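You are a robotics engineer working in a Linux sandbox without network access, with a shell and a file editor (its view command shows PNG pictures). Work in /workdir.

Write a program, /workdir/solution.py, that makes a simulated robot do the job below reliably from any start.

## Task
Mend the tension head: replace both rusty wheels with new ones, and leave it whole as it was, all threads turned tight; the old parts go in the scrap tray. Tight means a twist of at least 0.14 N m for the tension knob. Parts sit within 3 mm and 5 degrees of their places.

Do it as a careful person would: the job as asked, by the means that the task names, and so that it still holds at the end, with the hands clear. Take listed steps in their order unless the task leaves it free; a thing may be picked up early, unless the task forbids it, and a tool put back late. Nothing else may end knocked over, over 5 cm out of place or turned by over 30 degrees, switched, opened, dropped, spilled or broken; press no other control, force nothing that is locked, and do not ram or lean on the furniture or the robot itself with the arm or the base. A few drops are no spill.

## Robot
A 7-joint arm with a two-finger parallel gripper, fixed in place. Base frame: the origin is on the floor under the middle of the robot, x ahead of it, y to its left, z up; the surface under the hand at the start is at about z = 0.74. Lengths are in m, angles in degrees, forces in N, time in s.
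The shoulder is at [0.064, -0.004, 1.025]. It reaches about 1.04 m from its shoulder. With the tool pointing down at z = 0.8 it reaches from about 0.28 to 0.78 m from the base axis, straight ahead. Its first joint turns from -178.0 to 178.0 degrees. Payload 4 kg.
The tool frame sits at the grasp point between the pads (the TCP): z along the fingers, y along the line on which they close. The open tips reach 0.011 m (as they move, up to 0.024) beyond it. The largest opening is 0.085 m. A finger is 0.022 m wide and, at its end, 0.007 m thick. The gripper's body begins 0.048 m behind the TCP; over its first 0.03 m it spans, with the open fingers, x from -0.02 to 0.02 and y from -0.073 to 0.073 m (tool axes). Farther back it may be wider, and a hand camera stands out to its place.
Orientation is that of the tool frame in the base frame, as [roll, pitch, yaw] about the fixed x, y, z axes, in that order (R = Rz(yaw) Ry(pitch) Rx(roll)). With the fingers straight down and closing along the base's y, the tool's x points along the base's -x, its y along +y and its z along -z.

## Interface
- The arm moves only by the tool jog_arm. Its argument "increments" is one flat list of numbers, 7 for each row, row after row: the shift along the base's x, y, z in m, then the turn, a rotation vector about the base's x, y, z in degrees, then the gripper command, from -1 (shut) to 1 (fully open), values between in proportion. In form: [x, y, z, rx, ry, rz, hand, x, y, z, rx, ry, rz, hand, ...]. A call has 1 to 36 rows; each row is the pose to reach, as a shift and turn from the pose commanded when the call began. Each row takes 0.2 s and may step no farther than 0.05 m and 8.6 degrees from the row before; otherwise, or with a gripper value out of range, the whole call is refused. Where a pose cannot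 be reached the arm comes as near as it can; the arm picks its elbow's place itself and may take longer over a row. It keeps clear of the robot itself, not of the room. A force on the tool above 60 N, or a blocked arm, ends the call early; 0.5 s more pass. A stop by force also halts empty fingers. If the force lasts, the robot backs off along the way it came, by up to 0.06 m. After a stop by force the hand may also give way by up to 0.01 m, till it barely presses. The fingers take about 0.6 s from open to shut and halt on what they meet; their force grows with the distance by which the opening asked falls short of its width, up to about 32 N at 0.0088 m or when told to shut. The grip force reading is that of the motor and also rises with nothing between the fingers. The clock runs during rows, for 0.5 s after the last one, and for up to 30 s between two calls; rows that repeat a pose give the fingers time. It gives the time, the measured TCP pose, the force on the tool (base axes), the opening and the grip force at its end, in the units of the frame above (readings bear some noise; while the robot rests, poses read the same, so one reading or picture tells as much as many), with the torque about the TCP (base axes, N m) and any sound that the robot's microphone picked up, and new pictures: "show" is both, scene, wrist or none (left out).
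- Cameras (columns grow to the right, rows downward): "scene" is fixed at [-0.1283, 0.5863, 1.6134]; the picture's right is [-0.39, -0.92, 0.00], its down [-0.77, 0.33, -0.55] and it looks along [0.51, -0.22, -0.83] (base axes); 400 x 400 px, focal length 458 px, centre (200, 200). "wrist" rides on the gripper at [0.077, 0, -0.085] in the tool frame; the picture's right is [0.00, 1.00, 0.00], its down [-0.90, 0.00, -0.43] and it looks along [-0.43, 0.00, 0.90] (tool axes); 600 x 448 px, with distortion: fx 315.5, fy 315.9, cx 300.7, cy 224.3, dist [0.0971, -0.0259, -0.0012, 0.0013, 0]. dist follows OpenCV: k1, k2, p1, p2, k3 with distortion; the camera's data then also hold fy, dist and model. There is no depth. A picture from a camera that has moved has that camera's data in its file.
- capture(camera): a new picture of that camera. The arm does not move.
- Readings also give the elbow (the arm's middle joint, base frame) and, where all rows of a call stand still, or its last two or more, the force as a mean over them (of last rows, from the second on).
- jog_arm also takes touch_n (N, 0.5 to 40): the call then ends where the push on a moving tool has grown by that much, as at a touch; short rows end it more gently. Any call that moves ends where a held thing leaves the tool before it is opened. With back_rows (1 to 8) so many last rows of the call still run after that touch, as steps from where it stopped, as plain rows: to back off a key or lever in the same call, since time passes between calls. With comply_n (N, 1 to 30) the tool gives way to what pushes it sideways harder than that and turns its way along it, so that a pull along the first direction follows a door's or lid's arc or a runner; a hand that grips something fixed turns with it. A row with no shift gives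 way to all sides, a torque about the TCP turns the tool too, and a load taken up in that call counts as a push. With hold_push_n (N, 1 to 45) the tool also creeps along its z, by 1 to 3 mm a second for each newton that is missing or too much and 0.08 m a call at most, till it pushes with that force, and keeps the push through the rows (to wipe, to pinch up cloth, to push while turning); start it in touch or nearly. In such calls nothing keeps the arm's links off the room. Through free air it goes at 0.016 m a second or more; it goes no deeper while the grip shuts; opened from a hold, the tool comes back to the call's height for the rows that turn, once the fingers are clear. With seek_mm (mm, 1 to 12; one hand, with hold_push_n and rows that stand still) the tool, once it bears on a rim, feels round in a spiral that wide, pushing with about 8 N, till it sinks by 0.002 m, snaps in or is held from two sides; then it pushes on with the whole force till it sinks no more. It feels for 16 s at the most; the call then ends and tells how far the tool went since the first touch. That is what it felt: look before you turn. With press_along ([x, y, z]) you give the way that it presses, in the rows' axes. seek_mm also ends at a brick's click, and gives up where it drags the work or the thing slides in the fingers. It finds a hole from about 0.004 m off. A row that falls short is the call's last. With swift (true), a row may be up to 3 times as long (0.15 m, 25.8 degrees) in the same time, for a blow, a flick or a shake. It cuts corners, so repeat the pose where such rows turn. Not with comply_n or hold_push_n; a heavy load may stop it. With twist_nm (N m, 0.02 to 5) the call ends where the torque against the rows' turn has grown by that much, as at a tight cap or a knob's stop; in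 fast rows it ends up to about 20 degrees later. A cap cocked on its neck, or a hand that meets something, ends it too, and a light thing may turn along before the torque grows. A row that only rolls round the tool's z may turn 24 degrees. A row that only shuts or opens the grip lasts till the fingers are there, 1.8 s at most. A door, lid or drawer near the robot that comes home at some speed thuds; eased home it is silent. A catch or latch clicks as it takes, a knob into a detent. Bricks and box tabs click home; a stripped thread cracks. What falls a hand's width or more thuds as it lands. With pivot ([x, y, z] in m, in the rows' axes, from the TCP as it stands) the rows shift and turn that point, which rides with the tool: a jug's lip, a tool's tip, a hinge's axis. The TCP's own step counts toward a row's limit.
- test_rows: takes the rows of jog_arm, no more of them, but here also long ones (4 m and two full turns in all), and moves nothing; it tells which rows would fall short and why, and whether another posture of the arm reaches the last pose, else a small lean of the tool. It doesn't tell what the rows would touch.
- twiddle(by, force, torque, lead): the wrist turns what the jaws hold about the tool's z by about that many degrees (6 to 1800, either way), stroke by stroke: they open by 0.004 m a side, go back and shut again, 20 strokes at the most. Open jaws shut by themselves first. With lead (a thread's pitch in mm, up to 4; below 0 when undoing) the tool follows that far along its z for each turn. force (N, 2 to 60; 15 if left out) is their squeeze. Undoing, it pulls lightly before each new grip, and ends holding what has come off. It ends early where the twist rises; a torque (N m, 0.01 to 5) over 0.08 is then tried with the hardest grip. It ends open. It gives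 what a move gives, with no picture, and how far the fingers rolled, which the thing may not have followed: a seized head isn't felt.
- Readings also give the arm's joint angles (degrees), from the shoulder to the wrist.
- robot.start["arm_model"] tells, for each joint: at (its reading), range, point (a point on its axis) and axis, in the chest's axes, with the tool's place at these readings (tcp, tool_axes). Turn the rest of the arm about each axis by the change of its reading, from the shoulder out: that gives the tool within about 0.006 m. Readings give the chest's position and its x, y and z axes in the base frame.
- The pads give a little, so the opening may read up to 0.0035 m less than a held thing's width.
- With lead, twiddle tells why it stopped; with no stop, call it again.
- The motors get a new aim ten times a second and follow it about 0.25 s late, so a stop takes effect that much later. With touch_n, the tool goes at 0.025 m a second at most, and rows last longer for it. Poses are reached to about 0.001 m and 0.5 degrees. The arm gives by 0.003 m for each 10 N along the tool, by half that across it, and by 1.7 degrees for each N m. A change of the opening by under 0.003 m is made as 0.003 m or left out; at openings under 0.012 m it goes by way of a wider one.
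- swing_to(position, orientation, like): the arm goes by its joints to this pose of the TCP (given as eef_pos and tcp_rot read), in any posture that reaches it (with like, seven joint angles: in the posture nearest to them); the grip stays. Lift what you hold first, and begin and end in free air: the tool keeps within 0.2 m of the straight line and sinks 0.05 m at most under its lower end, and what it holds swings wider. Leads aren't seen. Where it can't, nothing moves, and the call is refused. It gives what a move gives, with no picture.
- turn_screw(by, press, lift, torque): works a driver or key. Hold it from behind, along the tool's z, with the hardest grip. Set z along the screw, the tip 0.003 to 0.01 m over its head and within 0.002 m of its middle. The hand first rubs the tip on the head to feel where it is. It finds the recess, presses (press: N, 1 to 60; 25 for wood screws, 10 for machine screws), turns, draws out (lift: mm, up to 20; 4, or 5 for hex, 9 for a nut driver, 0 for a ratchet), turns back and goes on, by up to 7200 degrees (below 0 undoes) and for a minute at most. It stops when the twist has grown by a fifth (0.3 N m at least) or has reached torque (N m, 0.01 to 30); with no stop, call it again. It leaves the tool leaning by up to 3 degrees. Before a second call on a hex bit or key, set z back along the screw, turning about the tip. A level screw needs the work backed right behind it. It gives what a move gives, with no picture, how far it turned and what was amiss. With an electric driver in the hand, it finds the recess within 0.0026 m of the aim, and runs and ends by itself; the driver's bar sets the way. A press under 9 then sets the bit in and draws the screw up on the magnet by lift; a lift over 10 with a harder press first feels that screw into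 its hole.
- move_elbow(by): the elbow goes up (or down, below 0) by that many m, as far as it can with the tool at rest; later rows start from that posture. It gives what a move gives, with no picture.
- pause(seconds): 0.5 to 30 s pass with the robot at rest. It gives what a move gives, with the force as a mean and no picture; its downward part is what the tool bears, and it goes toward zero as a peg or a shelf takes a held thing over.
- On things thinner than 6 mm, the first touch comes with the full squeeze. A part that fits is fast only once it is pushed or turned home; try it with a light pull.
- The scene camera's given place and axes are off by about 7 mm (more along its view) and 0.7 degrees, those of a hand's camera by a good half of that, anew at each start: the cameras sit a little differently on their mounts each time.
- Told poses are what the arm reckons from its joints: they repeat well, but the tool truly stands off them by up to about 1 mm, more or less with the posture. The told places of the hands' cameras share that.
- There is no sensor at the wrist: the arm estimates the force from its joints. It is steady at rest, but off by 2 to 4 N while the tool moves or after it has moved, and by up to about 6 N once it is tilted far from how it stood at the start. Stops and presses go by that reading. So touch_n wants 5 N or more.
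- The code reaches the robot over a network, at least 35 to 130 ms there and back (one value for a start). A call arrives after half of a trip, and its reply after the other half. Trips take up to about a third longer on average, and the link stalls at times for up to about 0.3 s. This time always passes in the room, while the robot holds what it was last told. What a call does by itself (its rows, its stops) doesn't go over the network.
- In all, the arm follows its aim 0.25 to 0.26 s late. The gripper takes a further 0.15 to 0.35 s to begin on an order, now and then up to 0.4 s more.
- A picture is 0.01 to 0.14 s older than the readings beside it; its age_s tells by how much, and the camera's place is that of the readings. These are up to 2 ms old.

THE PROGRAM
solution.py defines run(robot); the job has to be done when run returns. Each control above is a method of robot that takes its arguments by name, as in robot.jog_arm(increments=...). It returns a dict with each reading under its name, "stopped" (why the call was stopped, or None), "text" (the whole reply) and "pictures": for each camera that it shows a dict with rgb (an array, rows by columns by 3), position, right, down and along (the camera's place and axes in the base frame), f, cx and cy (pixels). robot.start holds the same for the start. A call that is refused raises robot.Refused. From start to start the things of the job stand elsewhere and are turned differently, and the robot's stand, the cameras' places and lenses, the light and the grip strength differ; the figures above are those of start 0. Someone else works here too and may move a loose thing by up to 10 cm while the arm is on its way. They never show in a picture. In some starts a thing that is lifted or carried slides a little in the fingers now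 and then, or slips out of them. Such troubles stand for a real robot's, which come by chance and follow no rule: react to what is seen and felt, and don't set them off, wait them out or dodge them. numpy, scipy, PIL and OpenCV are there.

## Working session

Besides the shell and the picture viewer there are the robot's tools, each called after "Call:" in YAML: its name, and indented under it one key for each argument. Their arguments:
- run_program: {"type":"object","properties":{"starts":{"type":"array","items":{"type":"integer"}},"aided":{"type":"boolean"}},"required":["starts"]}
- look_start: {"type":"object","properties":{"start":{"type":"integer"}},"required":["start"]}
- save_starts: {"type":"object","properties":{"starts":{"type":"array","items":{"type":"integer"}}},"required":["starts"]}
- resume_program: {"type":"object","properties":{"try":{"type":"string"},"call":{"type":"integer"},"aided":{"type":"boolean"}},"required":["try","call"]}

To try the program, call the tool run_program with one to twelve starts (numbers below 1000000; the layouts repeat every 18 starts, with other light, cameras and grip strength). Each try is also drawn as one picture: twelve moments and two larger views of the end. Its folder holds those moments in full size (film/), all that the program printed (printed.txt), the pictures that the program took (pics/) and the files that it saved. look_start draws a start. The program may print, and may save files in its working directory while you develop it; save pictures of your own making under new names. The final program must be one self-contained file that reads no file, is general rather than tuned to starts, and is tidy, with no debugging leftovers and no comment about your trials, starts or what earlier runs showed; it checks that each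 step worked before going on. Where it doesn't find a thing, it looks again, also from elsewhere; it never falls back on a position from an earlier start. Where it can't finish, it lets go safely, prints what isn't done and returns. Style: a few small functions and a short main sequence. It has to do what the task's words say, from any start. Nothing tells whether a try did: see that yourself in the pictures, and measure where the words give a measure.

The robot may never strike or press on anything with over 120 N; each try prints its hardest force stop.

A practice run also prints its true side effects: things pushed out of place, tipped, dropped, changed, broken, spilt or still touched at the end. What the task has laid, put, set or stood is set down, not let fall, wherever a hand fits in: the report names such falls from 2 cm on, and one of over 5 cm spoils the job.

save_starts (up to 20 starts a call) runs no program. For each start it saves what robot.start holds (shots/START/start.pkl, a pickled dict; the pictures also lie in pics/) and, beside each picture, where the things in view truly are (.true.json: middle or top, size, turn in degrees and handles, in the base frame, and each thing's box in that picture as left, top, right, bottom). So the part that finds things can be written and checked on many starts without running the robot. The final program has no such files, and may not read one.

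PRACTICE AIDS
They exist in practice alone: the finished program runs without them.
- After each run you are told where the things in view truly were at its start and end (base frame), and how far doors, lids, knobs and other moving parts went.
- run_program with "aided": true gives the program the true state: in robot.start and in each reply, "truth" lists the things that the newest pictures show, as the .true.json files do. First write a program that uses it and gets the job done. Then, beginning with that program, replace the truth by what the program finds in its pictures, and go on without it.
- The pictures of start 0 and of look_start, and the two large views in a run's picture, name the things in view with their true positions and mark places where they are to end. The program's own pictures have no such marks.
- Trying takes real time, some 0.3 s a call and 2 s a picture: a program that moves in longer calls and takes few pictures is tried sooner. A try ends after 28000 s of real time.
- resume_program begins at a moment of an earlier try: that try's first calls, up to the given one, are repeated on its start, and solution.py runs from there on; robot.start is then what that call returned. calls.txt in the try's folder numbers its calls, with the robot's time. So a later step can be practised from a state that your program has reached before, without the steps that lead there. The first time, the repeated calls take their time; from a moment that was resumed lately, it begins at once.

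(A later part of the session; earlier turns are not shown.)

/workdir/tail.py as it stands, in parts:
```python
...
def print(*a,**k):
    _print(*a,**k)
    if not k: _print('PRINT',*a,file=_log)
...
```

Call:
run_program:
  starts: [3000,3001,3002,3003,3004,3005,3006,3007,3008,3009,3010,3011]

```text
start 3000: the program ran to its end; ended at 1468 s after 415 calls; force stops 0; side effects: none; picture: runs/027_start3000/film.png
truly, at the start (base frame, m): tension wheel middle [0.65, 0.267, 0.749], turned -137.0 degrees; pressure disc middle [0.331, 0.475, 0.803], turned -45.0 degrees; tension wheel middle [0.379, 0.427, 0.793], turned -45.0 degrees; tension wheel middle [0.705, 0.208, 0.749], turned -137.0 degrees; tension wheel middle [0.475, 0.331, 0.793], turned -45.0 degrees; pressure disc middle [0.475, 0.331, 0.803], turned -45.0 degrees; spring barrel middle [0.475, 0.331, 0.818], turned -45.0 degrees; tension knob middle [0.331, 0.475, 0.838], turned -45.0 degrees; tension knob middle [0.379, 0.427, 0.838], turned -45.0 degrees; tension knob middle [0.427, 0.379, 0.838], turned -45.0 degrees; tension knob middle [0.475, 0.331, 0.838], turned -45.0 degrees; rusty wheel middle [0.331, 0.475, 0.793], turned -45.0 degrees; rusty wheel middle [0.427, 0.379, 0.793], turned -45.0 degrees; tension scrap top [0.205, 0.601, 0.744], turned -45.0 degrees
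truly, at the end (base frame, m): tension wheel middle [0.33, 0.475, 0.793], turned 89.0 degrees; pressure disc middle [0.331, 0.475, 0.803], turned -45.0 degrees; tension wheel middle [0.379, 0.427, 0.793], turned -45.0 degrees; tension wheel middle [0.427, 0.379, 0.793], turned 90.0 degrees; pressure disc middle [0.427, 0.379, 0.803], turned -45.0 degrees; spring barrel middle [0.427, 0.379, 0.818], turned -45.0 degrees; tension wheel middle [0.475, 0.331, 0.793], turned -45.0 degrees; pressure disc middle [0.475, 0.331, 0.803], turned -45.0 degrees; spring barrel middle [0.475, 0.331, 0.818], turned -45.0 degrees; tension knob middle [0.331, 0.475, 0.838], turned -45.0 degrees; tension knob middle [0.379, 0.427, 0.838], turned -45.0 degrees; tension knob middle [0.427, 0.379, 0.839], turned -46.0 degrees; tension knob middle [0.475, 0.331, 0.838], turned -45.0 degrees; rusty wheel middle [0.188, 0.58, 0.749], turned -45.0 degrees; rusty wheel middle [0.184, 0.635, 0.749], turned -45.0 degrees; tension scrap top [0.202, 0.598, 0.744], turned -45.0 degrees
both wheels are replaced

start 3001: the program ran to its end; ended at 1513 s after 443 calls; force stops 0; side effects: none; picture: runs/027_start3001/film.png
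truly, at the start (base frame, m): tension wheel middle [0.442, 0.191, 0.749], turned -130.0 degrees; pressure disc middle [0.331, 0.475, 0.803], turned -45.0 degrees; spring barrel middle [0.331, 0.475, 0.818], turned -45.0 degrees; tension wheel middle [0.379, 0.427, 0.793], turned -45.0 degrees; pressure disc middle [0.379, 0.427, 0.803], turned -45.0 degrees; spring barrel middle [0.379, 0.427, 0.818], turned -45.0 degrees; tension wheel middle [0.503, 0.139, 0.749], turned -130.0 degrees; pressure disc middle [0.427, 0.379, 0.803], turned -45.0 degrees; spring barrel middle [0.427, 0.379, 0.818], turned -45.0 degrees; tension wheel middle [0.475, 0.331, 0.793], turned -45.0 degrees; pressure disc middle [0.475, 0.331, 0.803], turned -45.0 degrees; spring barrel middle [0.475, 0.331, 0.818], turned -45.0 degrees; tension knob middle [0.331, 0.475, 0.838], turned -45.0 degrees; tension knob middle [0.379, 0.427, 0.838], turned -45.0 degrees; tension knob middle [0.427, 0.379, 0.838], turned -45.0 degrees; tension knob middle [0.475, 0.331, 0.838], turned -45.0 degrees
truly, at the end (base frame, m): tension wheel middle [0.331, 0.476, 0.793], turned -130.0 degrees; pressure disc middle [0.331, 0.476, 0.803], turned -45.0 degrees; spring barrel middle [0.331, 0.475, 0.818], turned -78.0 degrees; tension wheel middle [0.379, 0.427, 0.793], turned -45.0 degrees; pressure disc middle [0.379, 0.427, 0.803], turned -45.0 degrees; spring barrel middle [0.379, 0.427, 0.818], turned -45.0 degrees; tension wheel middle [0.427, 0.38, 0.793], turned -130.0 degrees; pressure disc middle [0.427, 0.379, 0.803], turned -45.0 degrees; spring barrel middle [0.427, 0.379, 0.818], turned -45.0 degrees; tension wheel middle [0.475, 0.331, 0.793], turned -45.0 degrees; pressure disc middle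 [0.475, 0.331, 0.803], turned -45.0 degrees; spring barrel middle [0.475, 0.331, 0.818], turned -45.0 degrees; tension knob middle [0.331, 0.475, 0.839], turned -45.0 degrees; tension knob middle [0.379, 0.427, 0.838], turned -45.0 degrees; tension knob middle [0.427, 0.379, 0.838], turned -107.0 degrees; tension knob middle [0.475, 0.331, 0.838], turned -45.0 degrees
the spring barrel slipped out; trying again
both wheels are replaced

start 3002: the program ran to its end; ended at 1553 s after 488 calls; force stops 0; side effects: none; picture: runs/027_start3002/film.png
truly, at the start (base frame, m): tension wheel middle [0.451, 0.281, 0.749], turned -133.0 degrees; pressure disc middle [0.402, 0.546, 0.803], turned -45.0 degrees; spring barrel middle [0.402, 0.546, 0.818], turned -45.0 degrees; tension wheel middle [0.45, 0.498, 0.793], turned -45.0 degrees; pressure disc middle [0.45, 0.498, 0.803], turned -45.0 degrees; spring barrel middle [0.45, 0.498, 0.818], turned -45.0 degrees; tension wheel middle [0.509, 0.226, 0.749], turned -133.0 degrees; pressure disc middle [0.498, 0.45, 0.803], turned -45.0 degrees; spring barrel middle [0.498, 0.45, 0.818], turned -45.0 degrees; tension wheel middle [0.546, 0.402, 0.793], turned -45.0 degrees; pressure disc middle [0.546, 0.402, 0.803], turned -45.0 degrees; spring barrel middle [0.546, 0.402, 0.818], turned -45.0 degrees; tension knob middle [0.402, 0.546, 0.838], turned -45.0 degrees; tension knob middle [0.45, 0.498, 0.838], turned -45.0 degrees; tension knob middle [0.498, 0.45, 0.838], turned -45.0 degrees; tension knob middle [0.546, 0.402, 0.838], turned -45.0 degrees
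truly, at the end (base frame, m): tension wheel middle [0.498, 0.45, 0.793], turned -133.0 degrees; pressure disc middle [0.402, 0.546, 0.803], turned -45.0 degrees; tension wheel middle [0.45, 0.498, 0.793], turned -45.0 degrees; pressure disc middle [0.45, 0.498, 0.803], turned -45.0 degrees; tension wheel middle [0.402, 0.546, 0.793], turned -132.0 degrees; pressure disc middle [0.498, 0.45, 0.803], turned -45.0 degrees; spring barrel middle [0.498, 0.45, 0.818], turned -45.0 degrees; tension wheel middle [0.546, 0.402, 0.793], turned -45.0 degrees; pressure disc middle [0.546, 0.402, 0.803], turned -45.0 degrees; spring barrel middle [0.546, 0.402, 0.818], turned -45.0 degrees; tension knob middle [0.402, 0.546, 0.839], turned -57.0 degrees; tension knob middle [0.45, 0.498, 0.838], turned -45.0 degrees; tension knob middle [0.498, 0.45, 0.839], turned -45.0 degrees; tension knob middle [0.546, 0.402, 0.838], turned -45.0 degrees; rusty wheel middle [0.268, 0.649, 0.749], turned -61.0 degrees; rusty wheel middle [0.252, 0.702, 0.749], turned -45.0 degrees
the rusty wheel slipped out; trying again
the rusty wheel slipped out; trying again
the fingers did not get down round the rusty wheel; looking again
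the rusty wheel slipped out; trying again
both wheels are replaced

start 3003: the program ran to its end; ended at 1479 s after 441 calls; force stops 0; side effects: none; picture: runs/027_start3003/film.png
truly, at the start (base frame, m): tension wheel middle [0.537, 0.322, 0.749], turned -123.0 degrees; pressure disc middle [0.295, 0.581, 0.803], turned -45.0 degrees; spring barrel middle [0.295, 0.581, 0.818], turned -45.0 degrees; tension wheel middle [0.344, 0.533, 0.793], turned -45.0 degrees; pressure disc middle [0.344, 0.533, 0.803], turned -45.0 degrees; spring barrel middle [0.344, 0.533, 0.818], turned -45.0 degrees; tension wheel middle [0.604, 0.278, 0.749], turned -123.0 degrees; pressure disc middle [0.392, 0.485, 0.803], turned -45.0 degrees; spring barrel middle [0.392, 0.485, 0.818], turned -45.0 degrees; tension wheel middle [0.44, 0.437, 0.793], turned -45.0 degrees; pressure disc middle [0.44, 0.437, 0.803], turned -45.0 degrees; spring barrel middle [0.44, 0.437, 0.818], turned -45.0 degrees; tension knob middle [0.295, 0.581, 0.838], turned -45.0 degrees; tension knob middle [0.344, 0.533, 0.838], turned -45.0 degrees; tension knob middle [0.392, 0.485, 0.838], turned -45.0 degrees; tension knob middle [0.44, 0.437, 0.838], turned -45.0 degrees
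truly, at the end (base frame, m): tension wheel middle [0.392, 0.486, 0.793], turned -122.0 degrees; pressure disc middle [0.296, 0.581, 0.803], turned -44.0 degrees; spring barrel middle [0.296, 0.582, 0.818], turned -45.0 degrees; tension wheel middle [0.344, 0.533, 0.793], turned -45.0 degrees; pressure disc middle [0.344, 0.533, 0.803], turned -45.0 degrees; spring barrel middle [0.344, 0.533, 0.818], turned -45.0 degrees; tension wheel middle [0.296, 0.582, 0.793], turned -108.0 degrees; pressure disc middle [0.392, 0.485, 0.803], turned -44.0 degrees; spring barrel middle [0.392, 0.486, 0.818], turned -45.0 degrees; tension wheel middle [0.44, 0.437, 0.793], turned -45.0 degrees; pressure disc middle [0.44, 0.437, 0.803], turned -45.0 degrees; spring barrel middle [0.44, 0.437, 0.818], turned -45.0 degrees; tension knob middle [0.295, 0.581, 0.839], turned -46.0 degrees; tension knob middle [0.344, 0.533, 0.838], turned -45.0 degrees; tension knob middle [0.392, 0.485, 0.838], turned -46.0 degrees; tension knob middle [0.44, 0.437, 0.838], turned -45.0 degrees
the spring barrel slipped out; trying again
both wheels are replaced

start 3004: the program ran to its end; ended at 1456 s after 416 calls; force stops 0; side effects: none; picture: runs/027_start3004/film.png
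truly, at the start (base frame, m): tension wheel middle [0.558, 0.345, 0.749], turned -154.0 degrees; pressure disc middle [0.295, 0.581, 0.803], turned -45.0 degrees; spring barrel middle [0.295, 0.581, 0.818], turned -45.0 degrees; tension wheel middle [0.344, 0.533, 0.793], turned -45.0 degrees; pressure disc middle [0.344, 0.533, 0.803], turned -45.0 degrees; spring barrel middle [0.344, 0.533, 0.818], turned -45.0 degrees; tension wheel middle [0.593, 0.274, 0.749], turned -154.0 degrees; pressure disc middle [0.392, 0.485, 0.803], turned -45.0 degrees; spring barrel middle [0.392, 0.485, 0.818], turned -45.0 degrees; tension wheel middle [0.44, 0.437, 0.793], turned -45.0 degrees; pressure disc middle [0.44, 0.437, 0.803], turned -45.0 degrees; spring barrel middle [0.44, 0.437, 0.818], turned -45.0 degrees; tension knob middle [0.295, 0.581, 0.838], turned -45.0 degrees; tension knob middle [0.344, 0.533, 0.838], turned -45.0 degrees; tension knob middle [0.392, 0.485, 0.838], turned -45.0 degrees; tension knob middle [0.44, 0.437, 0.838], turned -45.0 degrees
truly, at the end (base frame, m): tension wheel middle [0.296, 0.581, 0.793], turned 101.0 degrees; pressure disc middle [0.296, 0.581, 0.803], turned -45.0 degrees; spring barrel middle [0.296, 0.581, 0.818], turned -45.0 degrees; tension wheel middle [0.344, 0.533, 0.793], turned -45.0 degrees; pressure disc middle [0.344, 0.533, 0.803], turned -45.0 degrees; spring barrel middle [0.344, 0.533, 0.818], turned -45.0 degrees; tension wheel middle [0.391, 0.485, 0.793], turned -153.0 degrees; pressure disc middle [0.392, 0.485, 0.803], turned -45.0 degrees; spring barrel middle [0.391, 0.485, 0.818], turned -40.0 degrees; tension wheel middle [0.44, 0.437, 0.793], turned -45.0 degrees; pressure disc middle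 [0.44, 0.437, 0.803], turned -45.0 degrees; spring barrel middle [0.44, 0.437, 0.818], turned -45.0 degrees; tension knob middle [0.295, 0.581, 0.839], turned -46.0 degrees; tension knob middle [0.344, 0.533, 0.838], turned -45.0 degrees; tension knob middle [0.392, 0.485, 0.838], turned -46.0 degrees; tension knob middle [0.44, 0.437, 0.838], turned -45.0 degrees
both wheels are replaced

start 3005: the program ran to its end; ended at 1490 s after 444 calls; force stops 0; side effects: none; picture: runs/027_start3005/film.png
truly, at the start (base frame, m): tension wheel middle [0.56, 0.233, 0.749], turned -138.0 degrees; pressure disc middle [0.295, 0.511, 0.803], turned -45.0 degrees; spring barrel middle [0.295, 0.511, 0.818], turned -45.0 degrees; tension wheel middle [0.344, 0.463, 0.793], turned -45.0 degrees; pressure disc middle [0.344, 0.463, 0.803], turned -45.0 degrees; spring barrel middle [0.344, 0.463, 0.818], turned -45.0 degrees; tension wheel middle [0.613, 0.174, 0.749], turned -138.0 degrees; pressure disc middle [0.392, 0.414, 0.803], turned -45.0 degrees; spring barrel middle [0.392, 0.414, 0.818], turned -45.0 degrees; tension wheel middle [0.44, 0.366, 0.793], turned -45.0 degrees; pressure disc middle [0.44, 0.366, 0.803], turned -45.0 degrees; spring barrel middle [0.44, 0.366, 0.818], turned -45.0 degrees; tension knob middle [0.295, 0.511, 0.838], turned -45.0 degrees; tension knob middle [0.344, 0.463, 0.838], turned -45.0 degrees; tension knob middle [0.392, 0.414, 0.838], turned -45.0 degrees; tension knob middle [0.44, 0.366, 0.838], turned -45.0 degrees
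truly, at the end (base frame, m): tension wheel middle [0.392, 0.415, 0.793], turned -138.0 degrees; pressure disc middle [0.295, 0.511, 0.803], turned -45.0 degrees; spring barrel middle [0.295, 0.511, 0.818], turned -45.0 degrees; tension wheel middle [0.344, 0.463, 0.793], turned -45.0 degrees; pressure disc middle [0.344, 0.463, 0.803], turned -45.0 degrees; spring barrel middle [0.344, 0.463, 0.818], turned -45.0 degrees; tension wheel middle [0.295, 0.51, 0.793], turned -138.0 degrees; pressure disc middle [0.392, 0.415, 0.803], turned -45.0 degrees; spring barrel middle [0.391, 0.415, 0.818], turned -45.0 degrees; tension wheel middle [0.44, 0.366, 0.793], turned -45.0 degrees; pressure disc middle [0.44, 0.366, 0.803], turned -45.0 degrees; spring barrel middle [0.44, 0.366, 0.818], turned -45.0 degrees; tension knob middle [0.295, 0.511, 0.839], turned -42.0 degrees; tension knob middle [0.344, 0.463, 0.838], turned -45.0 degrees; tension knob middle [0.392, 0.414, 0.838], turned -46.0 degrees; tension knob middle [0.44, 0.366, 0.838], turned -45.0 degrees
the spring barrel slipped out; trying again
both wheels are replaced

start 3006: the program ran to its end; ended at 1496 s after 429 calls; force stops 0; side effects: none; picture: runs/027_start3006/film.png
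truly, at the start (base frame, m): tension wheel middle [0.588, 0.211, 0.749], turned -148.0 degrees; pressure disc middle [0.331, 0.475, 0.803], turned -45.0 degrees; spring barrel middle [0.331, 0.475, 0.818], turned -45.0 degrees; tension wheel middle [0.379, 0.427, 0.793], turned -45.0 degrees; pressure disc middle [0.379, 0.427, 0.803], turned -45.0 degrees; spring barrel middle [0.379, 0.427, 0.818], turned -45.0 degrees; tension wheel middle [0.631, 0.144, 0.749], turned -148.0 degrees; pressure disc middle [0.427, 0.379, 0.803], turned -45.0 degrees; spring barrel middle [0.427, 0.379, 0.818], turned -45.0 degrees; tension wheel middle [0.475, 0.331, 0.793], turned -45.0 degrees; pressure disc middle [0.475, 0.331, 0.803], turned -45.0 degrees; spring barrel middle [0.475, 0.331, 0.818], turned -45.0 degrees; tension knob middle [0.331, 0.475, 0.838], turned -45.0 degrees; tension knob middle [0.379, 0.427, 0.838], turned -45.0 degrees; tension knob middle [0.427, 0.379, 0.838], turned -45.0 degrees; tension knob middle [0.475, 0.331, 0.838], turned -45.0 degrees
truly, at the end (base frame, m): tension wheel middle [0.33, 0.475, 0.793], turned -152.0 degrees; pressure disc middle [0.331, 0.475, 0.803], turned -90.0 degrees; spring barrel middle [0.331, 0.475, 0.818], turned -45.0 degrees; tension wheel middle [0.379, 0.427, 0.793], turned -45.0 degrees; pressure disc middle [0.379, 0.427, 0.803], turned -45.0 degrees; spring barrel middle [0.379, 0.427, 0.818], turned -45.0 degrees; tension wheel middle [0.427, 0.379, 0.793], turned -151.0 degrees; pressure disc middle [0.427, 0.379, 0.803], turned -45.0 degrees; spring barrel middle [0.427, 0.379, 0.818], turned -45.0 degrees; tension wheel middle [0.475, 0.331, 0.793], turned -45.0 degrees; pressure disc middle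 [0.475, 0.331, 0.803], turned -45.0 degrees; spring barrel middle [0.475, 0.331, 0.818], turned -45.0 degrees; tension knob middle [0.331, 0.475, 0.839], turned -45.0 degrees; tension knob middle [0.379, 0.427, 0.838], turned -45.0 degrees; tension knob middle [0.427, 0.379, 0.838], turned -46.0 degrees; tension knob middle [0.475, 0.331, 0.838], turned -45.0 degrees
the fingers did not close on the pressure disc; looking again
both wheels are replaced

start 3007: the program ran to its end; ended at 1471 s after 424 calls; force stops 0; side effects: none; picture: runs/027_start3007/film.png
truly, at the start (base frame, m): tension wheel middle [0.55, 0.318, 0.749], turned -129.0 degrees; pressure disc middle [0.402, 0.617, 0.803], turned -45.0 degrees; tension wheel middle [0.45, 0.569, 0.793], turned -45.0 degrees; pressure disc middle [0.45, 0.569, 0.803], turned -45.0 degrees; spring barrel middle [0.45, 0.569, 0.818], turned -45.0 degrees; tension wheel middle [0.612, 0.268, 0.749], turned -129.0 degrees; pressure disc middle [0.498, 0.521, 0.803], turned -45.0 degrees; spring barrel middle [0.498, 0.521, 0.818], turned -45.0 degrees; tension wheel middle [0.546, 0.472, 0.793], turned -45.0 degrees; pressure disc middle [0.546, 0.472, 0.803], turned -45.0 degrees; spring barrel middle [0.546, 0.472, 0.818], turned -45.0 degrees; tension knob middle [0.402, 0.617, 0.838], turned -45.0 degrees; tension knob middle [0.45, 0.569, 0.838], turned -45.0 degrees; tension knob middle [0.498, 0.521, 0.838], turned -45.0 degrees; tension knob middle [0.546, 0.472, 0.838], turned -45.0 degrees; rusty wheel middle [0.402, 0.617, 0.793], turned -45.0 degrees
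truly, at the end (base frame, m): tension wheel middle [0.498, 0.521, 0.793], turned -128.0 degrees; pressure disc middle [0.402, 0.616, 0.803], turned -45.0 degrees; tension wheel middle [0.45, 0.569, 0.793], turned -45.0 degrees; pressure disc middle [0.45, 0.569, 0.803], turned -45.0 degrees; tension wheel middle [0.402, 0.617, 0.793], turned -128.0 degrees; pressure disc middle [0.498, 0.521, 0.803], turned -90.0 degrees; spring barrel middle [0.498, 0.52, 0.818], turned -45.0 degrees; tension wheel middle [0.546, 0.472, 0.793], turned -45.0 degrees; pressure disc middle [0.546, 0.472, 0.803], turned -45.0 degrees; spring barrel middle [0.546, 0.472, 0.818], turned -45.0 degrees; tension knob middle [0.402, 0.617, 0.839], turned -45.0 degrees; tension knob middle [0.45, 0.569, 0.838], turned -45.0 degrees; tension knob middle [0.498, 0.521, 0.839], turned -46.0 degrees; tension knob middle [0.546, 0.472, 0.838], turned -45.0 degrees; rusty wheel middle [0.281, 0.694, 0.749], turned -46.0 degrees; rusty wheel middle [0.243, 0.734, 0.749], turned -44.0 degrees
the fingers did not get down round the pressure disc; looking again
both wheels are replaced

start 3008: the program ran to its end; ended at 1492 s after 430 calls; force stops 0; side effects: none; picture: runs/027_start3008/film.png
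truly, at the start (base frame, m): tension wheel middle [0.545, 0.311, 0.749], turned -161.0 degrees; pressure disc middle [0.295, 0.581, 0.803], turned -45.0 degrees; spring barrel middle [0.295, 0.581, 0.818], turned -45.0 degrees; tension wheel middle [0.344, 0.533, 0.793], turned -45.0 degrees; pressure disc middle [0.344, 0.533, 0.803], turned -45.0 degrees; spring barrel middle [0.344, 0.533, 0.818], turned -45.0 degrees; tension wheel middle [0.571, 0.235, 0.749], turned -161.0 degrees; pressure disc middle [0.392, 0.485, 0.803], turned -45.0 degrees; spring barrel middle [0.392, 0.485, 0.818], turned -45.0 degrees; tension wheel middle [0.44, 0.437, 0.793], turned -45.0 degrees; pressure disc middle [0.44, 0.437, 0.803], turned -45.0 degrees; spring barrel middle [0.44, 0.437, 0.818], turned -45.0 degrees; tension knob middle [0.295, 0.581, 0.838], turned -45.0 degrees; tension knob middle [0.344, 0.533, 0.838], turned -45.0 degrees; tension knob middle [0.392, 0.485, 0.838], turned -45.0 degrees; tension knob middle [0.44, 0.437, 0.838], turned -45.0 degrees
truly, at the end (base frame, m): tension wheel middle [0.295, 0.582, 0.793], turned -160.0 degrees; pressure disc middle [0.296, 0.582, 0.803], turned -45.0 degrees; spring barrel middle [0.296, 0.581, 0.818], turned -44.0 degrees; tension wheel middle [0.344, 0.533, 0.793], turned -45.0 degrees; pressure disc middle [0.344, 0.533, 0.803], turned -45.0 degrees; spring barrel middle [0.344, 0.533, 0.818], turned -45.0 degrees; tension wheel middle [0.392, 0.486, 0.793], turned -161.0 degrees; pressure disc middle [0.392, 0.485, 0.803], turned -44.0 degrees; spring barrel middle [0.392, 0.485, 0.818], turned -45.0 degrees; tension wheel middle [0.44, 0.437, 0.793], turned -45.0 degrees; pressure disc middle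 [0.44, 0.437, 0.803], turned -45.0 degrees; spring barrel middle [0.44, 0.437, 0.818], turned -45.0 degrees; tension knob middle [0.295, 0.581, 0.838], turned -46.0 degrees; tension knob middle [0.344, 0.533, 0.838], turned -45.0 degrees; tension knob middle [0.392, 0.485, 0.838], turned -46.0 degrees; tension knob middle [0.44, 0.437, 0.838], turned -45.0 degrees
both wheels are replaced

start 3009: the program ran to its end; ended at 1451 s after 413 calls; force stops 0; side effects: none; picture: runs/027_start3009/film.png
truly, at the start (base frame, m): tension wheel middle [0.602, 0.216, 0.749], turned -137.0 degrees; pressure disc middle [0.366, 0.511, 0.803], turned -45.0 degrees; spring barrel middle [0.366, 0.511, 0.818], turned -45.0 degrees; tension wheel middle [0.414, 0.463, 0.793], turned -45.0 degrees; pressure disc middle [0.414, 0.463, 0.803], turned -45.0 degrees; spring barrel middle [0.414, 0.463, 0.818], turned -45.0 degrees; tension wheel middle [0.656, 0.158, 0.749], turned -137.0 degrees; pressure disc middle [0.462, 0.414, 0.803], turned -45.0 degrees; spring barrel middle [0.462, 0.414, 0.818], turned -45.0 degrees; tension wheel middle [0.51, 0.366, 0.793], turned -45.0 degrees; pressure disc middle [0.51, 0.366, 0.803], turned -45.0 degrees; spring barrel middle [0.51, 0.366, 0.818], turned -45.0 degrees; tension knob middle [0.366, 0.511, 0.838], turned -45.0 degrees; tension knob middle [0.414, 0.463, 0.838], turned -45.0 degrees; tension knob middle [0.462, 0.414, 0.838], turned -45.0 degrees; tension knob middle [0.51, 0.366, 0.838], turned -45.0 degrees
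truly, at the end (base frame, m): tension wheel middle [0.462, 0.415, 0.793], turned -137.0 degrees; pressure disc middle [0.366, 0.511, 0.803], turned -45.0 degrees; spring barrel middle [0.366, 0.511, 0.818], turned -45.0 degrees; tension wheel middle [0.414, 0.463, 0.793], turned -45.0 degrees; pressure disc middle [0.414, 0.463, 0.803], turned -45.0 degrees; spring barrel middle [0.414, 0.463, 0.818], turned -45.0 degrees; tension wheel middle [0.366, 0.51, 0.793], turned -137.0 degrees; pressure disc middle [0.462, 0.415, 0.803], turned -45.0 degrees; spring barrel middle [0.462, 0.415, 0.818], turned -45.0 degrees; tension wheel middle [0.51, 0.366, 0.793], turned -45.0 degrees; pressure disc middle [0.51, 0.366, 0.803], turned -45.0 degrees; spring barrel middle [0.51, 0.366, 0.818], turned -45.0 degrees; tension knob middle [0.366, 0.511, 0.839], turned -45.0 degrees; tension knob middle [0.414, 0.463, 0.838], turned -45.0 degrees; tension knob middle [0.462, 0.414, 0.839], turned -44.0 degrees; tension knob middle [0.51, 0.366, 0.838], turned -45.0 degrees
both wheels are replaced

start 3010: the program ran to its end; ended at 1523 s after 475 calls; force stops 0; side effects: none; picture: runs/027_start3010/film.png
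truly, at the start (base frame, m): tension wheel middle [0.706, 0.171, 0.749], turned -98.0 degrees; pressure disc middle [0.472, 0.475, 0.803], turned -45.0 degrees; spring barrel middle [0.472, 0.475, 0.818], turned -45.0 degrees; tension wheel middle [0.52, 0.427, 0.793], turned -45.0 degrees; pressure disc middle [0.52, 0.427, 0.803], turned -45.0 degrees; spring barrel middle [0.52, 0.427, 0.818], turned -45.0 degrees; tension wheel middle [0.785, 0.161, 0.749], turned -98.0 degrees; pressure disc middle [0.569, 0.379, 0.803], turned -45.0 degrees; spring barrel middle [0.569, 0.379, 0.818], turned -45.0 degrees; tension wheel middle [0.617, 0.331, 0.793], turned -45.0 degrees; pressure disc middle [0.617, 0.331, 0.803], turned -45.0 degrees; spring barrel middle [0.617, 0.331, 0.818], turned -45.0 degrees; tension knob middle [0.472, 0.475, 0.838], turned -45.0 degrees; tension knob middle [0.52, 0.427, 0.838], turned -45.0 degrees; tension knob middle [0.569, 0.379, 0.838], turned -45.0 degrees; tension knob middle [0.617, 0.331, 0.838], turned -45.0 degrees
truly, at the end (base frame, m): tension wheel middle [0.568, 0.379, 0.793], turned -97.0 degrees; pressure disc middle [0.472, 0.475, 0.803], turned -45.0 degrees; spring barrel middle [0.472, 0.476, 0.818], turned -45.0 degrees; tension wheel middle [0.52, 0.427, 0.793], turned -45.0 degrees; pressure disc middle [0.52, 0.427, 0.803], turned -45.0 degrees; spring barrel middle [0.52, 0.427, 0.818], turned -45.0 degrees; tension wheel middle [0.472, 0.475, 0.793], turned -43.0 degrees; pressure disc middle [0.568, 0.379, 0.803], turned -45.0 degrees; spring barrel middle [0.568, 0.379, 0.818], turned -45.0 degrees; tension wheel middle [0.617, 0.331, 0.793], turned -45.0 degrees; pressure disc middle [0.617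, 0.331, 0.803], turned -45.0 degrees; spring barrel middle [0.617, 0.331, 0.818], turned -45.0 degrees; tension knob middle [0.472, 0.475, 0.839], turned -45.0 degrees; tension knob middle [0.52, 0.427, 0.838], turned -45.0 degrees; tension knob middle [0.569, 0.379, 0.839], turned -31.0 degrees; tension knob middle [0.617, 0.331, 0.838], turned -45.0 degrees
the new wheel slipped out; trying again
the new wheel slipped out; trying again
the spring barrel slipped out; trying again
the tension knob slipped out; trying again
both wheels are replaced

start 3011: the program ran to its end; ended at 1463 s after 431 calls; force stops 0; side effects: none; picture: runs/027_start3011/film.png
truly, at the start (base frame, m): tension wheel middle [0.659, 0.24, 0.749], turned -99.0 degrees; pressure disc middle [0.437, 0.511, 0.803], turned -45.0 degrees; spring barrel middle [0.437, 0.511, 0.818], turned -45.0 degrees; tension wheel middle [0.485, 0.463, 0.793], turned -45.0 degrees; pressure disc middle [0.485, 0.463, 0.803], turned -45.0 degrees; spring barrel middle [0.485, 0.463, 0.818], turned -45.0 degrees; tension wheel middle [0.738, 0.228, 0.749], turned -99.0 degrees; pressure disc middle [0.533, 0.414, 0.803], turned -45.0 degrees; spring barrel middle [0.533, 0.414, 0.818], turned -45.0 degrees; tension wheel middle [0.581, 0.366, 0.793], turned -45.0 degrees; pressure disc middle [0.581, 0.366, 0.803], turned -45.0 degrees; spring barrel middle [0.581, 0.366, 0.818], turned -45.0 degrees; tension knob middle [0.437, 0.511, 0.838], turned -45.0 degrees; tension knob middle [0.485, 0.463, 0.838], turned -45.0 degrees; tension knob middle [0.533, 0.414, 0.838], turned -45.0 degrees; tension knob middle [0.581, 0.366, 0.838], turned -45.0 degrees
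truly, at the end (base frame, m): tension wheel middle [0.533, 0.415, 0.793], turned -99.0 degrees; pressure disc middle [0.437, 0.511, 0.803], turned -44.0 degrees; spring barrel middle [0.437, 0.511, 0.818], turned -45.0 degrees; tension wheel middle [0.485, 0.463, 0.793], turned -45.0 degrees; pressure disc middle [0.485, 0.463, 0.803], turned -45.0 degrees; spring barrel middle [0.485, 0.463, 0.818], turned -45.0 degrees; tension wheel middle [0.437, 0.511, 0.793], turned 171.0 degrees; pressure disc middle [0.533, 0.415, 0.803], turned -45.0 degrees; spring barrel middle [0.533, 0.415, 0.818], turned -45.0 degrees; tension wheel middle [0.581, 0.366, 0.793], turned -45.0 degrees; pressure disc middle [0.581, 0.366, 0.803], turned -45.0 degrees; spring barrel middle [0.581, 0.366, 0.818], turned -45.0 degrees; tension knob middle [0.437, 0.511, 0.839], turned -44.0 degrees; tension knob middle [0.485, 0.463, 0.838], turned -45.0 degrees; tension knob middle [0.533, 0.414, 0.839], turned -44.0 degrees; tension knob middle [0.581, 0.366, 0.838], turned -45.0 degrees
both wheels are replaced
```

```bash
cd /workdir && cmp solution.py main.py && ls runs/027_start3001 runs/027_start3001/film && cat mont.py && head -c 1500 runs/027_start3001/calls.txt && grep -n -i twiddle runs/027_start3001/calls.txt | head -30
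```

```text
runs/027_start3001:
calls.txt
film
film.png
pics
printed.txt
solution.py

runs/027_start3001/film:
00_0s.png
01_19s.png
02_173s.png
03_304s.png
04_358s.png
05_421s.png
06_493s.png
07_662s.png
08_842s.png
09_1103s.png
10_1289s.png
11_1513s.png
import sys,glob
from PIL import Image, ImageDraw
def mont(files,out,cols=3,scale=1.0,crop=None):
    ims=[Image.open(f).convert('RGB') for f in files]
    if crop: ims=[i.crop(crop) for i in ims]
    ims=[i.resize((int(i.width*scale),int(i.height*scale)),Image.LANCZOS) for i in ims]
    w=max(i.width for i in ims);h=max(i.height for i in ims)
    W=Image.new('RGB',(w*cols,h*((len(ims)+cols-1)//cols)))
    for k,i in enumerate(ims):
        ImageDraw.Draw(i).text((3,3),files[k].split('/')[-1][:-4],fill=(255,255,0))
        W.paste(i,((k%cols)*w,(k//cols)*h))
    W.save(out)
if __name__=='__main__':
    mont(sys.argv[4:],sys.argv[1],int(sys.argv[2]),float(sys.argv[3]))
1 4.2 s jog_arm
2 4.3 s capture
3 5.9 s jog_arm
4 6.0 s capture
5 9.1 s jog_arm
6 9.2 s capture
7 13.8 s jog_arm
8 15.0 s jog_arm
9 15.1 s capture
10 16.1 s jog_arm
11 16.2 s capture
12 18.5 s jog_arm
13 19.3 s jog_arm
14 20.5 s jog_arm
15 20.6 s capture
16 21.4 s jog_arm
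17 22.2 s jog_arm
18 23.0 s jog_arm
19 23.9 s jog_arm
20 24.7 s jog_arm
21 27.5 s jog_arm
22 28.9 s jog_arm
23 96.2 s twiddle
24 97.0 s jog_arm
25 97.9 s jog_arm
26 99.1 s jog_arm
27 173.4 s twiddle
28 174.2 s jog_arm
29 175.1 s jog_arm
30 176.2 s jog_arm
31 250.0 s twiddle
32 250.8 s jog_arm
33 251.7 s jog_arm
34 253.1 s jog_arm
35 273.1 s twiddle
36 274.5 s jog_arm
37 278.4 s jog_arm
38 278.6 s capture
39 280.2 s jog_arm
40 281.4 s jog_arm
41 282.2 s jog_arm
42 285.9 s jog_arm
43 287.1 s jog_arm
44 288.5 s jog_arm
45 289.3 s jog_arm
46 290.3 s jog_arm
47 291.3 s jog_arm
48 293.0 s jog_arm
49 293.8 s jog_arm
50 295.4 s jog_arm
51 298.2 s jog_arm
52 299.6 s jog_arm
53 302.2 s jog_arm
54 303.9 s jog_arm
55 305.3 s jog_arm
56 306.6 s jog_arm
57 307.6 s jog_arm
58 308.4 s jog_arm
59 308.6 s capture
60 311.7 s jog_arm
61 312.8 s jog_arm
62 313.6 s jog_arm
63 313.8 s capture
64 316.1 s jog_arm
65 316.9 s jog_arm
66 321.3 s jog_arm
67 324.1 s jog_arm
68 325.3 s jog_arm
69 327.5 s jog_arm
70 328.9 s jog_arm
71 329.9 s jog_arm
72 331.3 s jog_arm
73 331.4 s capture
74 332.9 s jog_arm
75 334.3 s jog_arm
76 335.1 s jog_arm
77 338.6 s jog_arm
78 339.6 s jog_arm
79 341.0 s jog_arm
80 341.8 s jog_arm
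81 343.0 s jog_arm
8223:23 96.2 s twiddle
27:27 173.4 s twiddle
31:31 250.0 s twiddle
35:35 273.1 s twiddle
208:208 599.5 s twiddle
212:212 661.7 s twiddle
216:216 731.8 s twiddle
220:220 746.1 s twiddle
244:244 841.8 s twiddle
248:248 918.1 s twiddle
252:252 994.6 s twiddle
256:256 1017.2 s twiddle
419:419 1344.9 s twiddle
423:423 1407.4 s twiddle
427:427 1479.1 s twiddle
431:431 1494.3 s twiddle
```

View /workdir/runs/027_start3010/film.png

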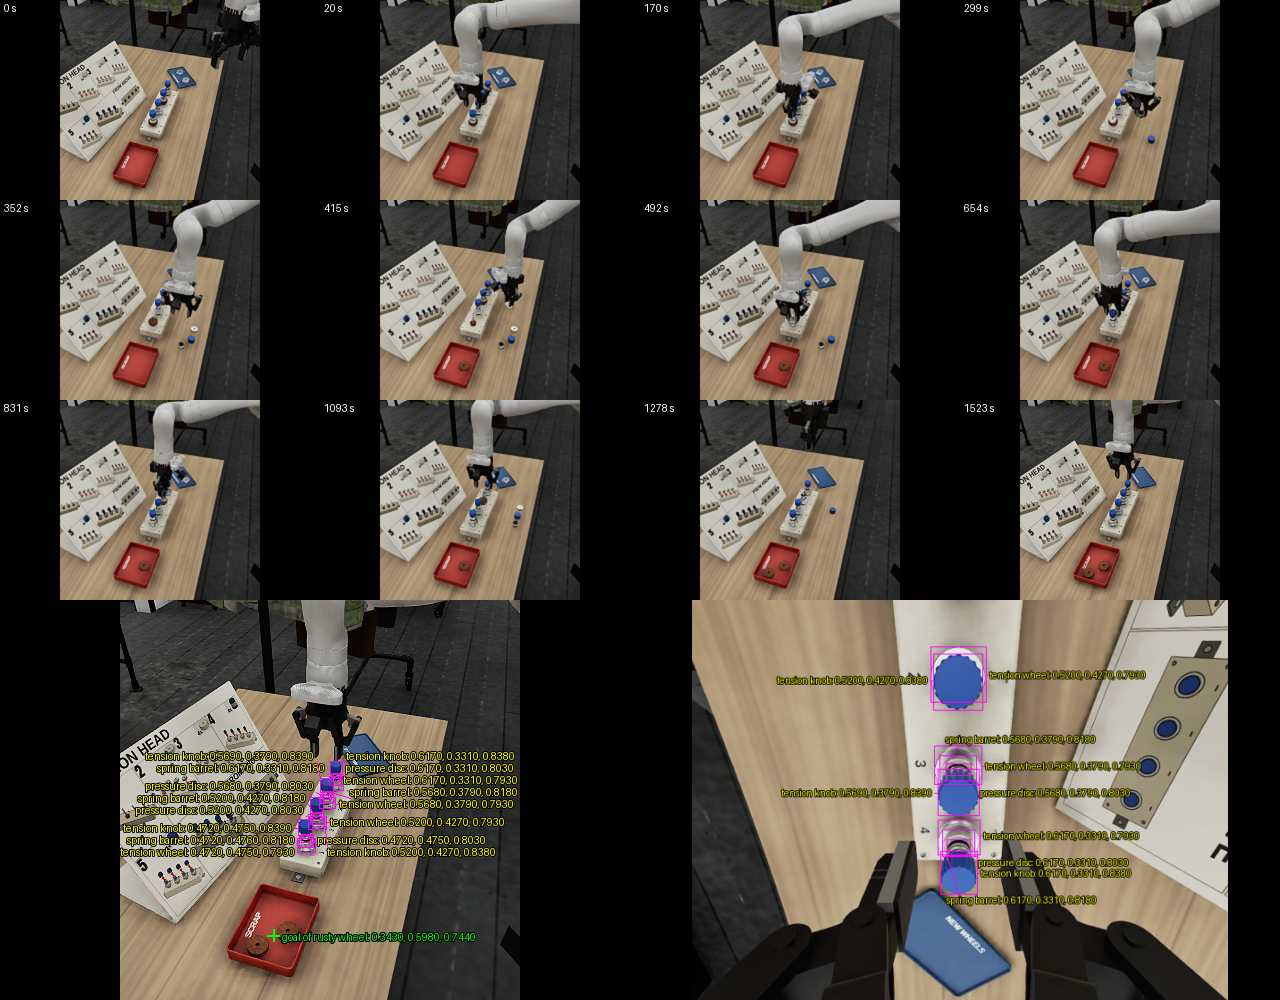

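```bash
cd /workdir && python3 - <<'E'
import glob
from PIL import Image, ImageDraw
fs=[sorted(glob.glob(f'runs/027_start{s}/film/*.png'))[-1] for s in range(3000,3012)]
ims=[Image.open(f).convert('RGB') for f in fs]
print(ims[0].size)
w,h=ims[0].size
W=Image.new('RGB',(w*4,h*3))
for k,i in enumerate(ims):
    ImageDraw.Draw(i).text((3,3),str(3000+k),fill=(255,255,0))
    W.paste(i,((k%4)*w,(k//4)*h))
W.save('ends027.png')
E
for s in $(seq 3000 3011); do echo -n "$s: "; grep twiddle runs/027_start$s/calls.txt | wc -l; done
```

```text
(640, 400)
3000: 16
3001: 16
3002: 17
3003: 16
3004: 16
3005: 17
3006: 17
3007: 16
3008: 17
3009: 16
3010: 16
3011: 18
```

View /workdir/ends027.png

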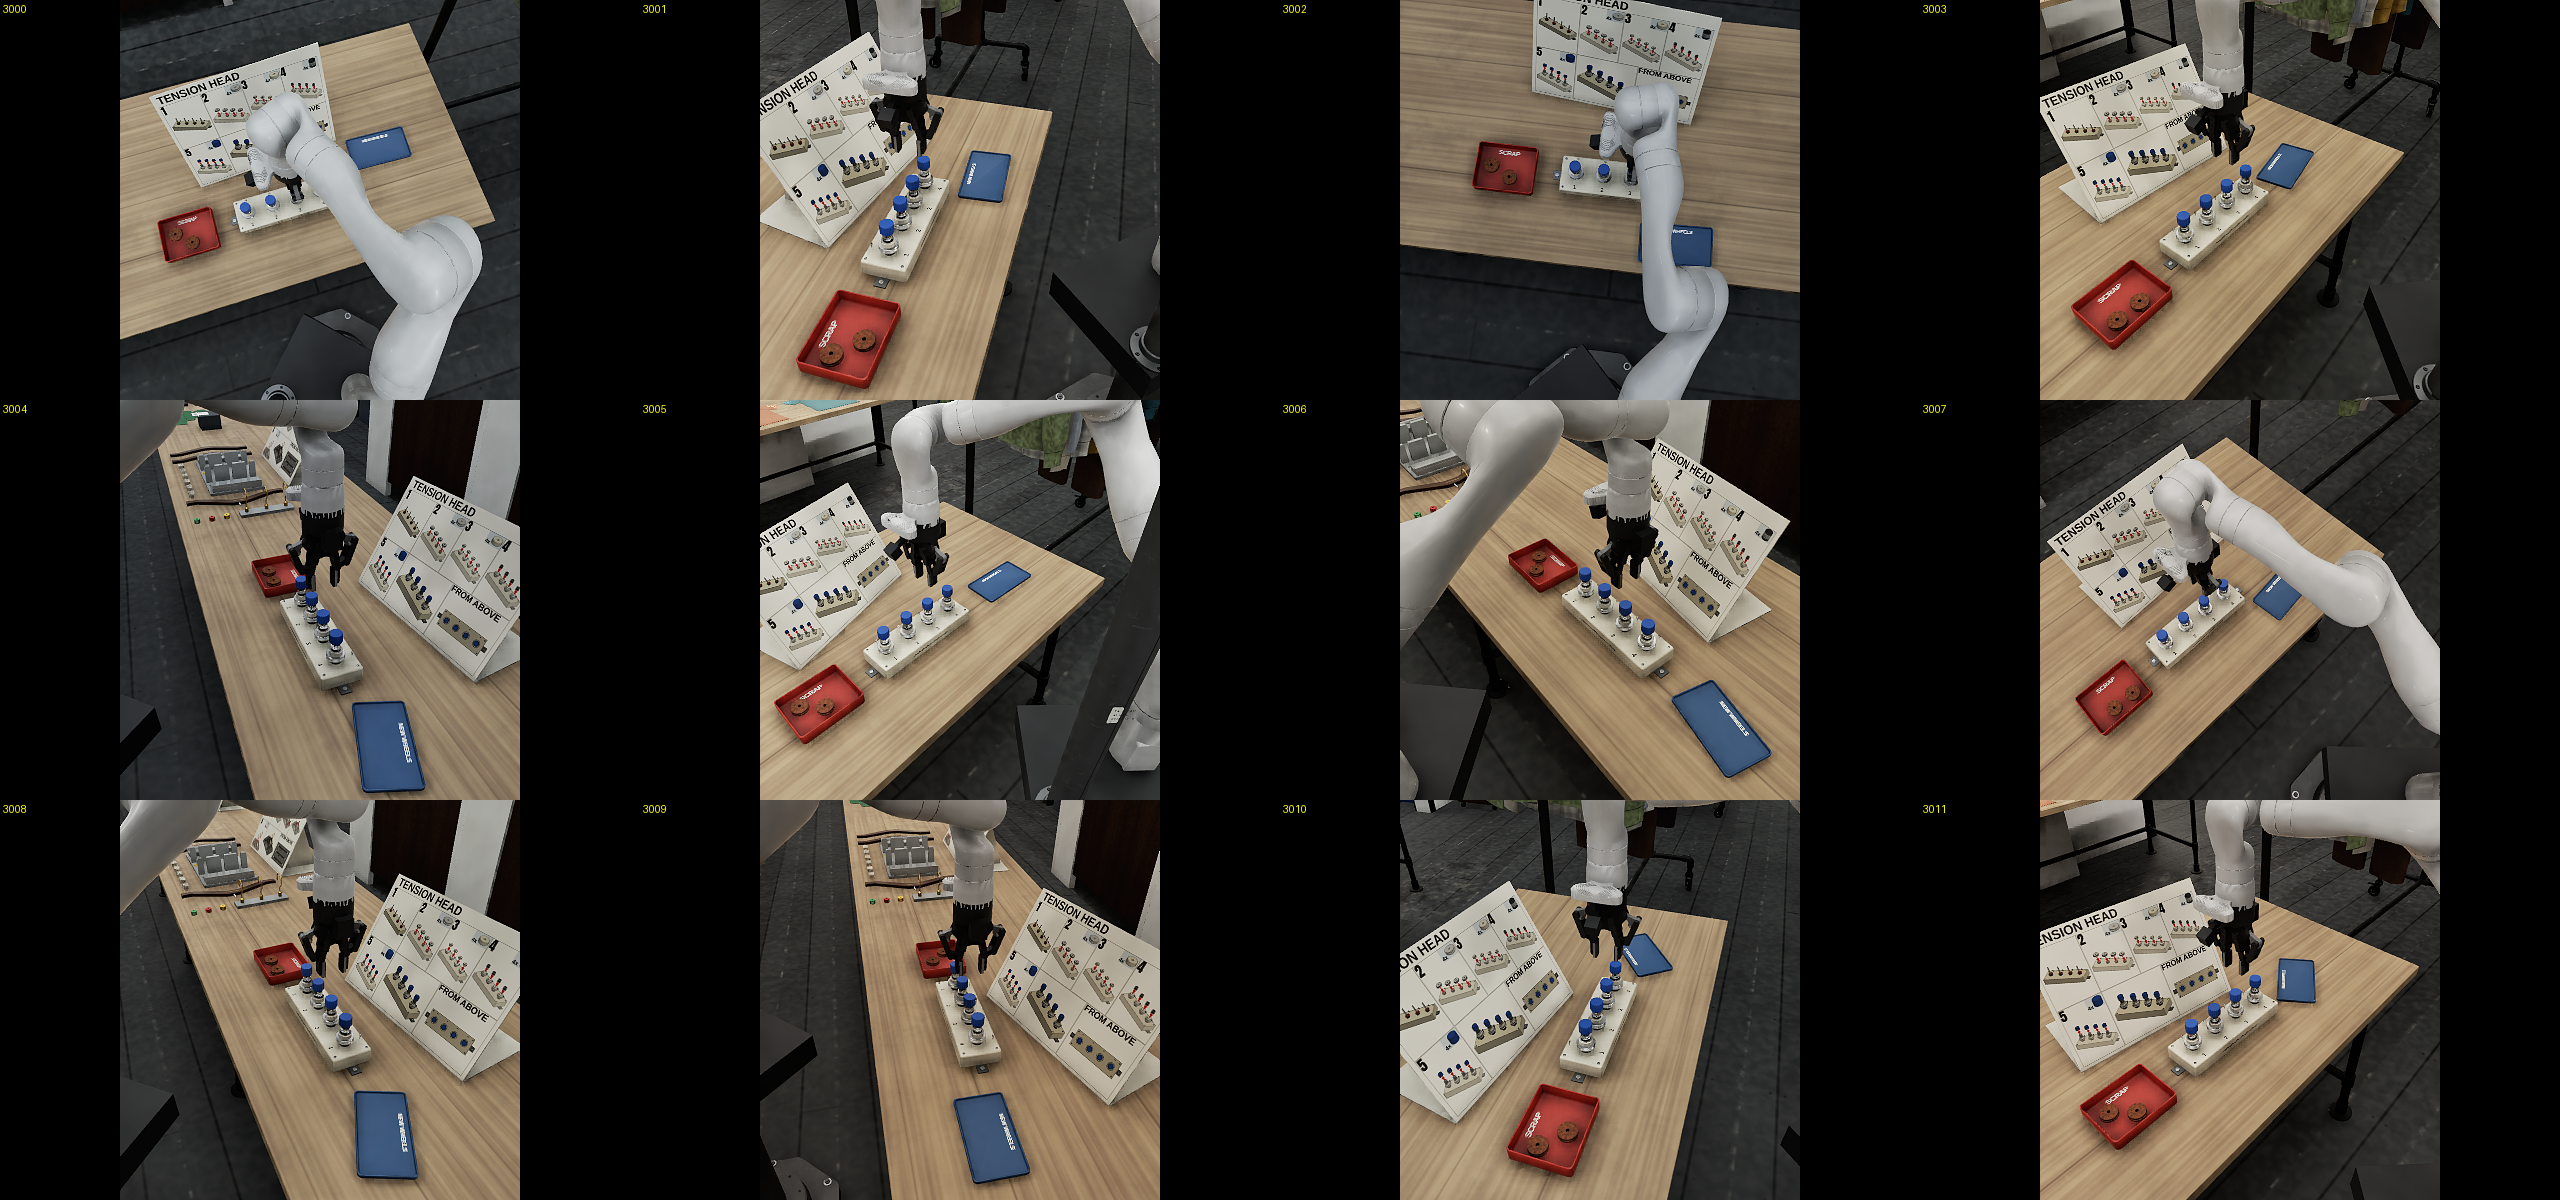

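```bash
cd /workdir && ls runs/027_start3009/film && ls runs/027_start3009/pics | grep png | tail -22 && python3 mont.py m3009.png 4 0.6 $(ls runs/027_start3009/film/*.png | tail -2) $(ls runs/027_start3009/pics/*wrist*.png | tail -14)
```

```text
00_0s.png
01_19s.png
02_100s.png
03_275s.png
04_323s.png
05_380s.png
06_477s.png
07_632s.png
08_814s.png
09_1019s.png
10_1196s.png
11_1451s.png
155_wrist.png
167_wrist.png
174_wrist.png
186_wrist.png
194_wrist.png
205_wrist.png
239_wrist.png
266_wrist.png
284_wrist.png
302_wrist.png
304_wrist.png
317_wrist.png
340_wrist.png
345_wrist.png
349_wrist.png
362_wrist.png
369_wrist.png
380_wrist.png
387_wrist.png
399_wrist.png
406_wrist.png
417_wrist.png
```

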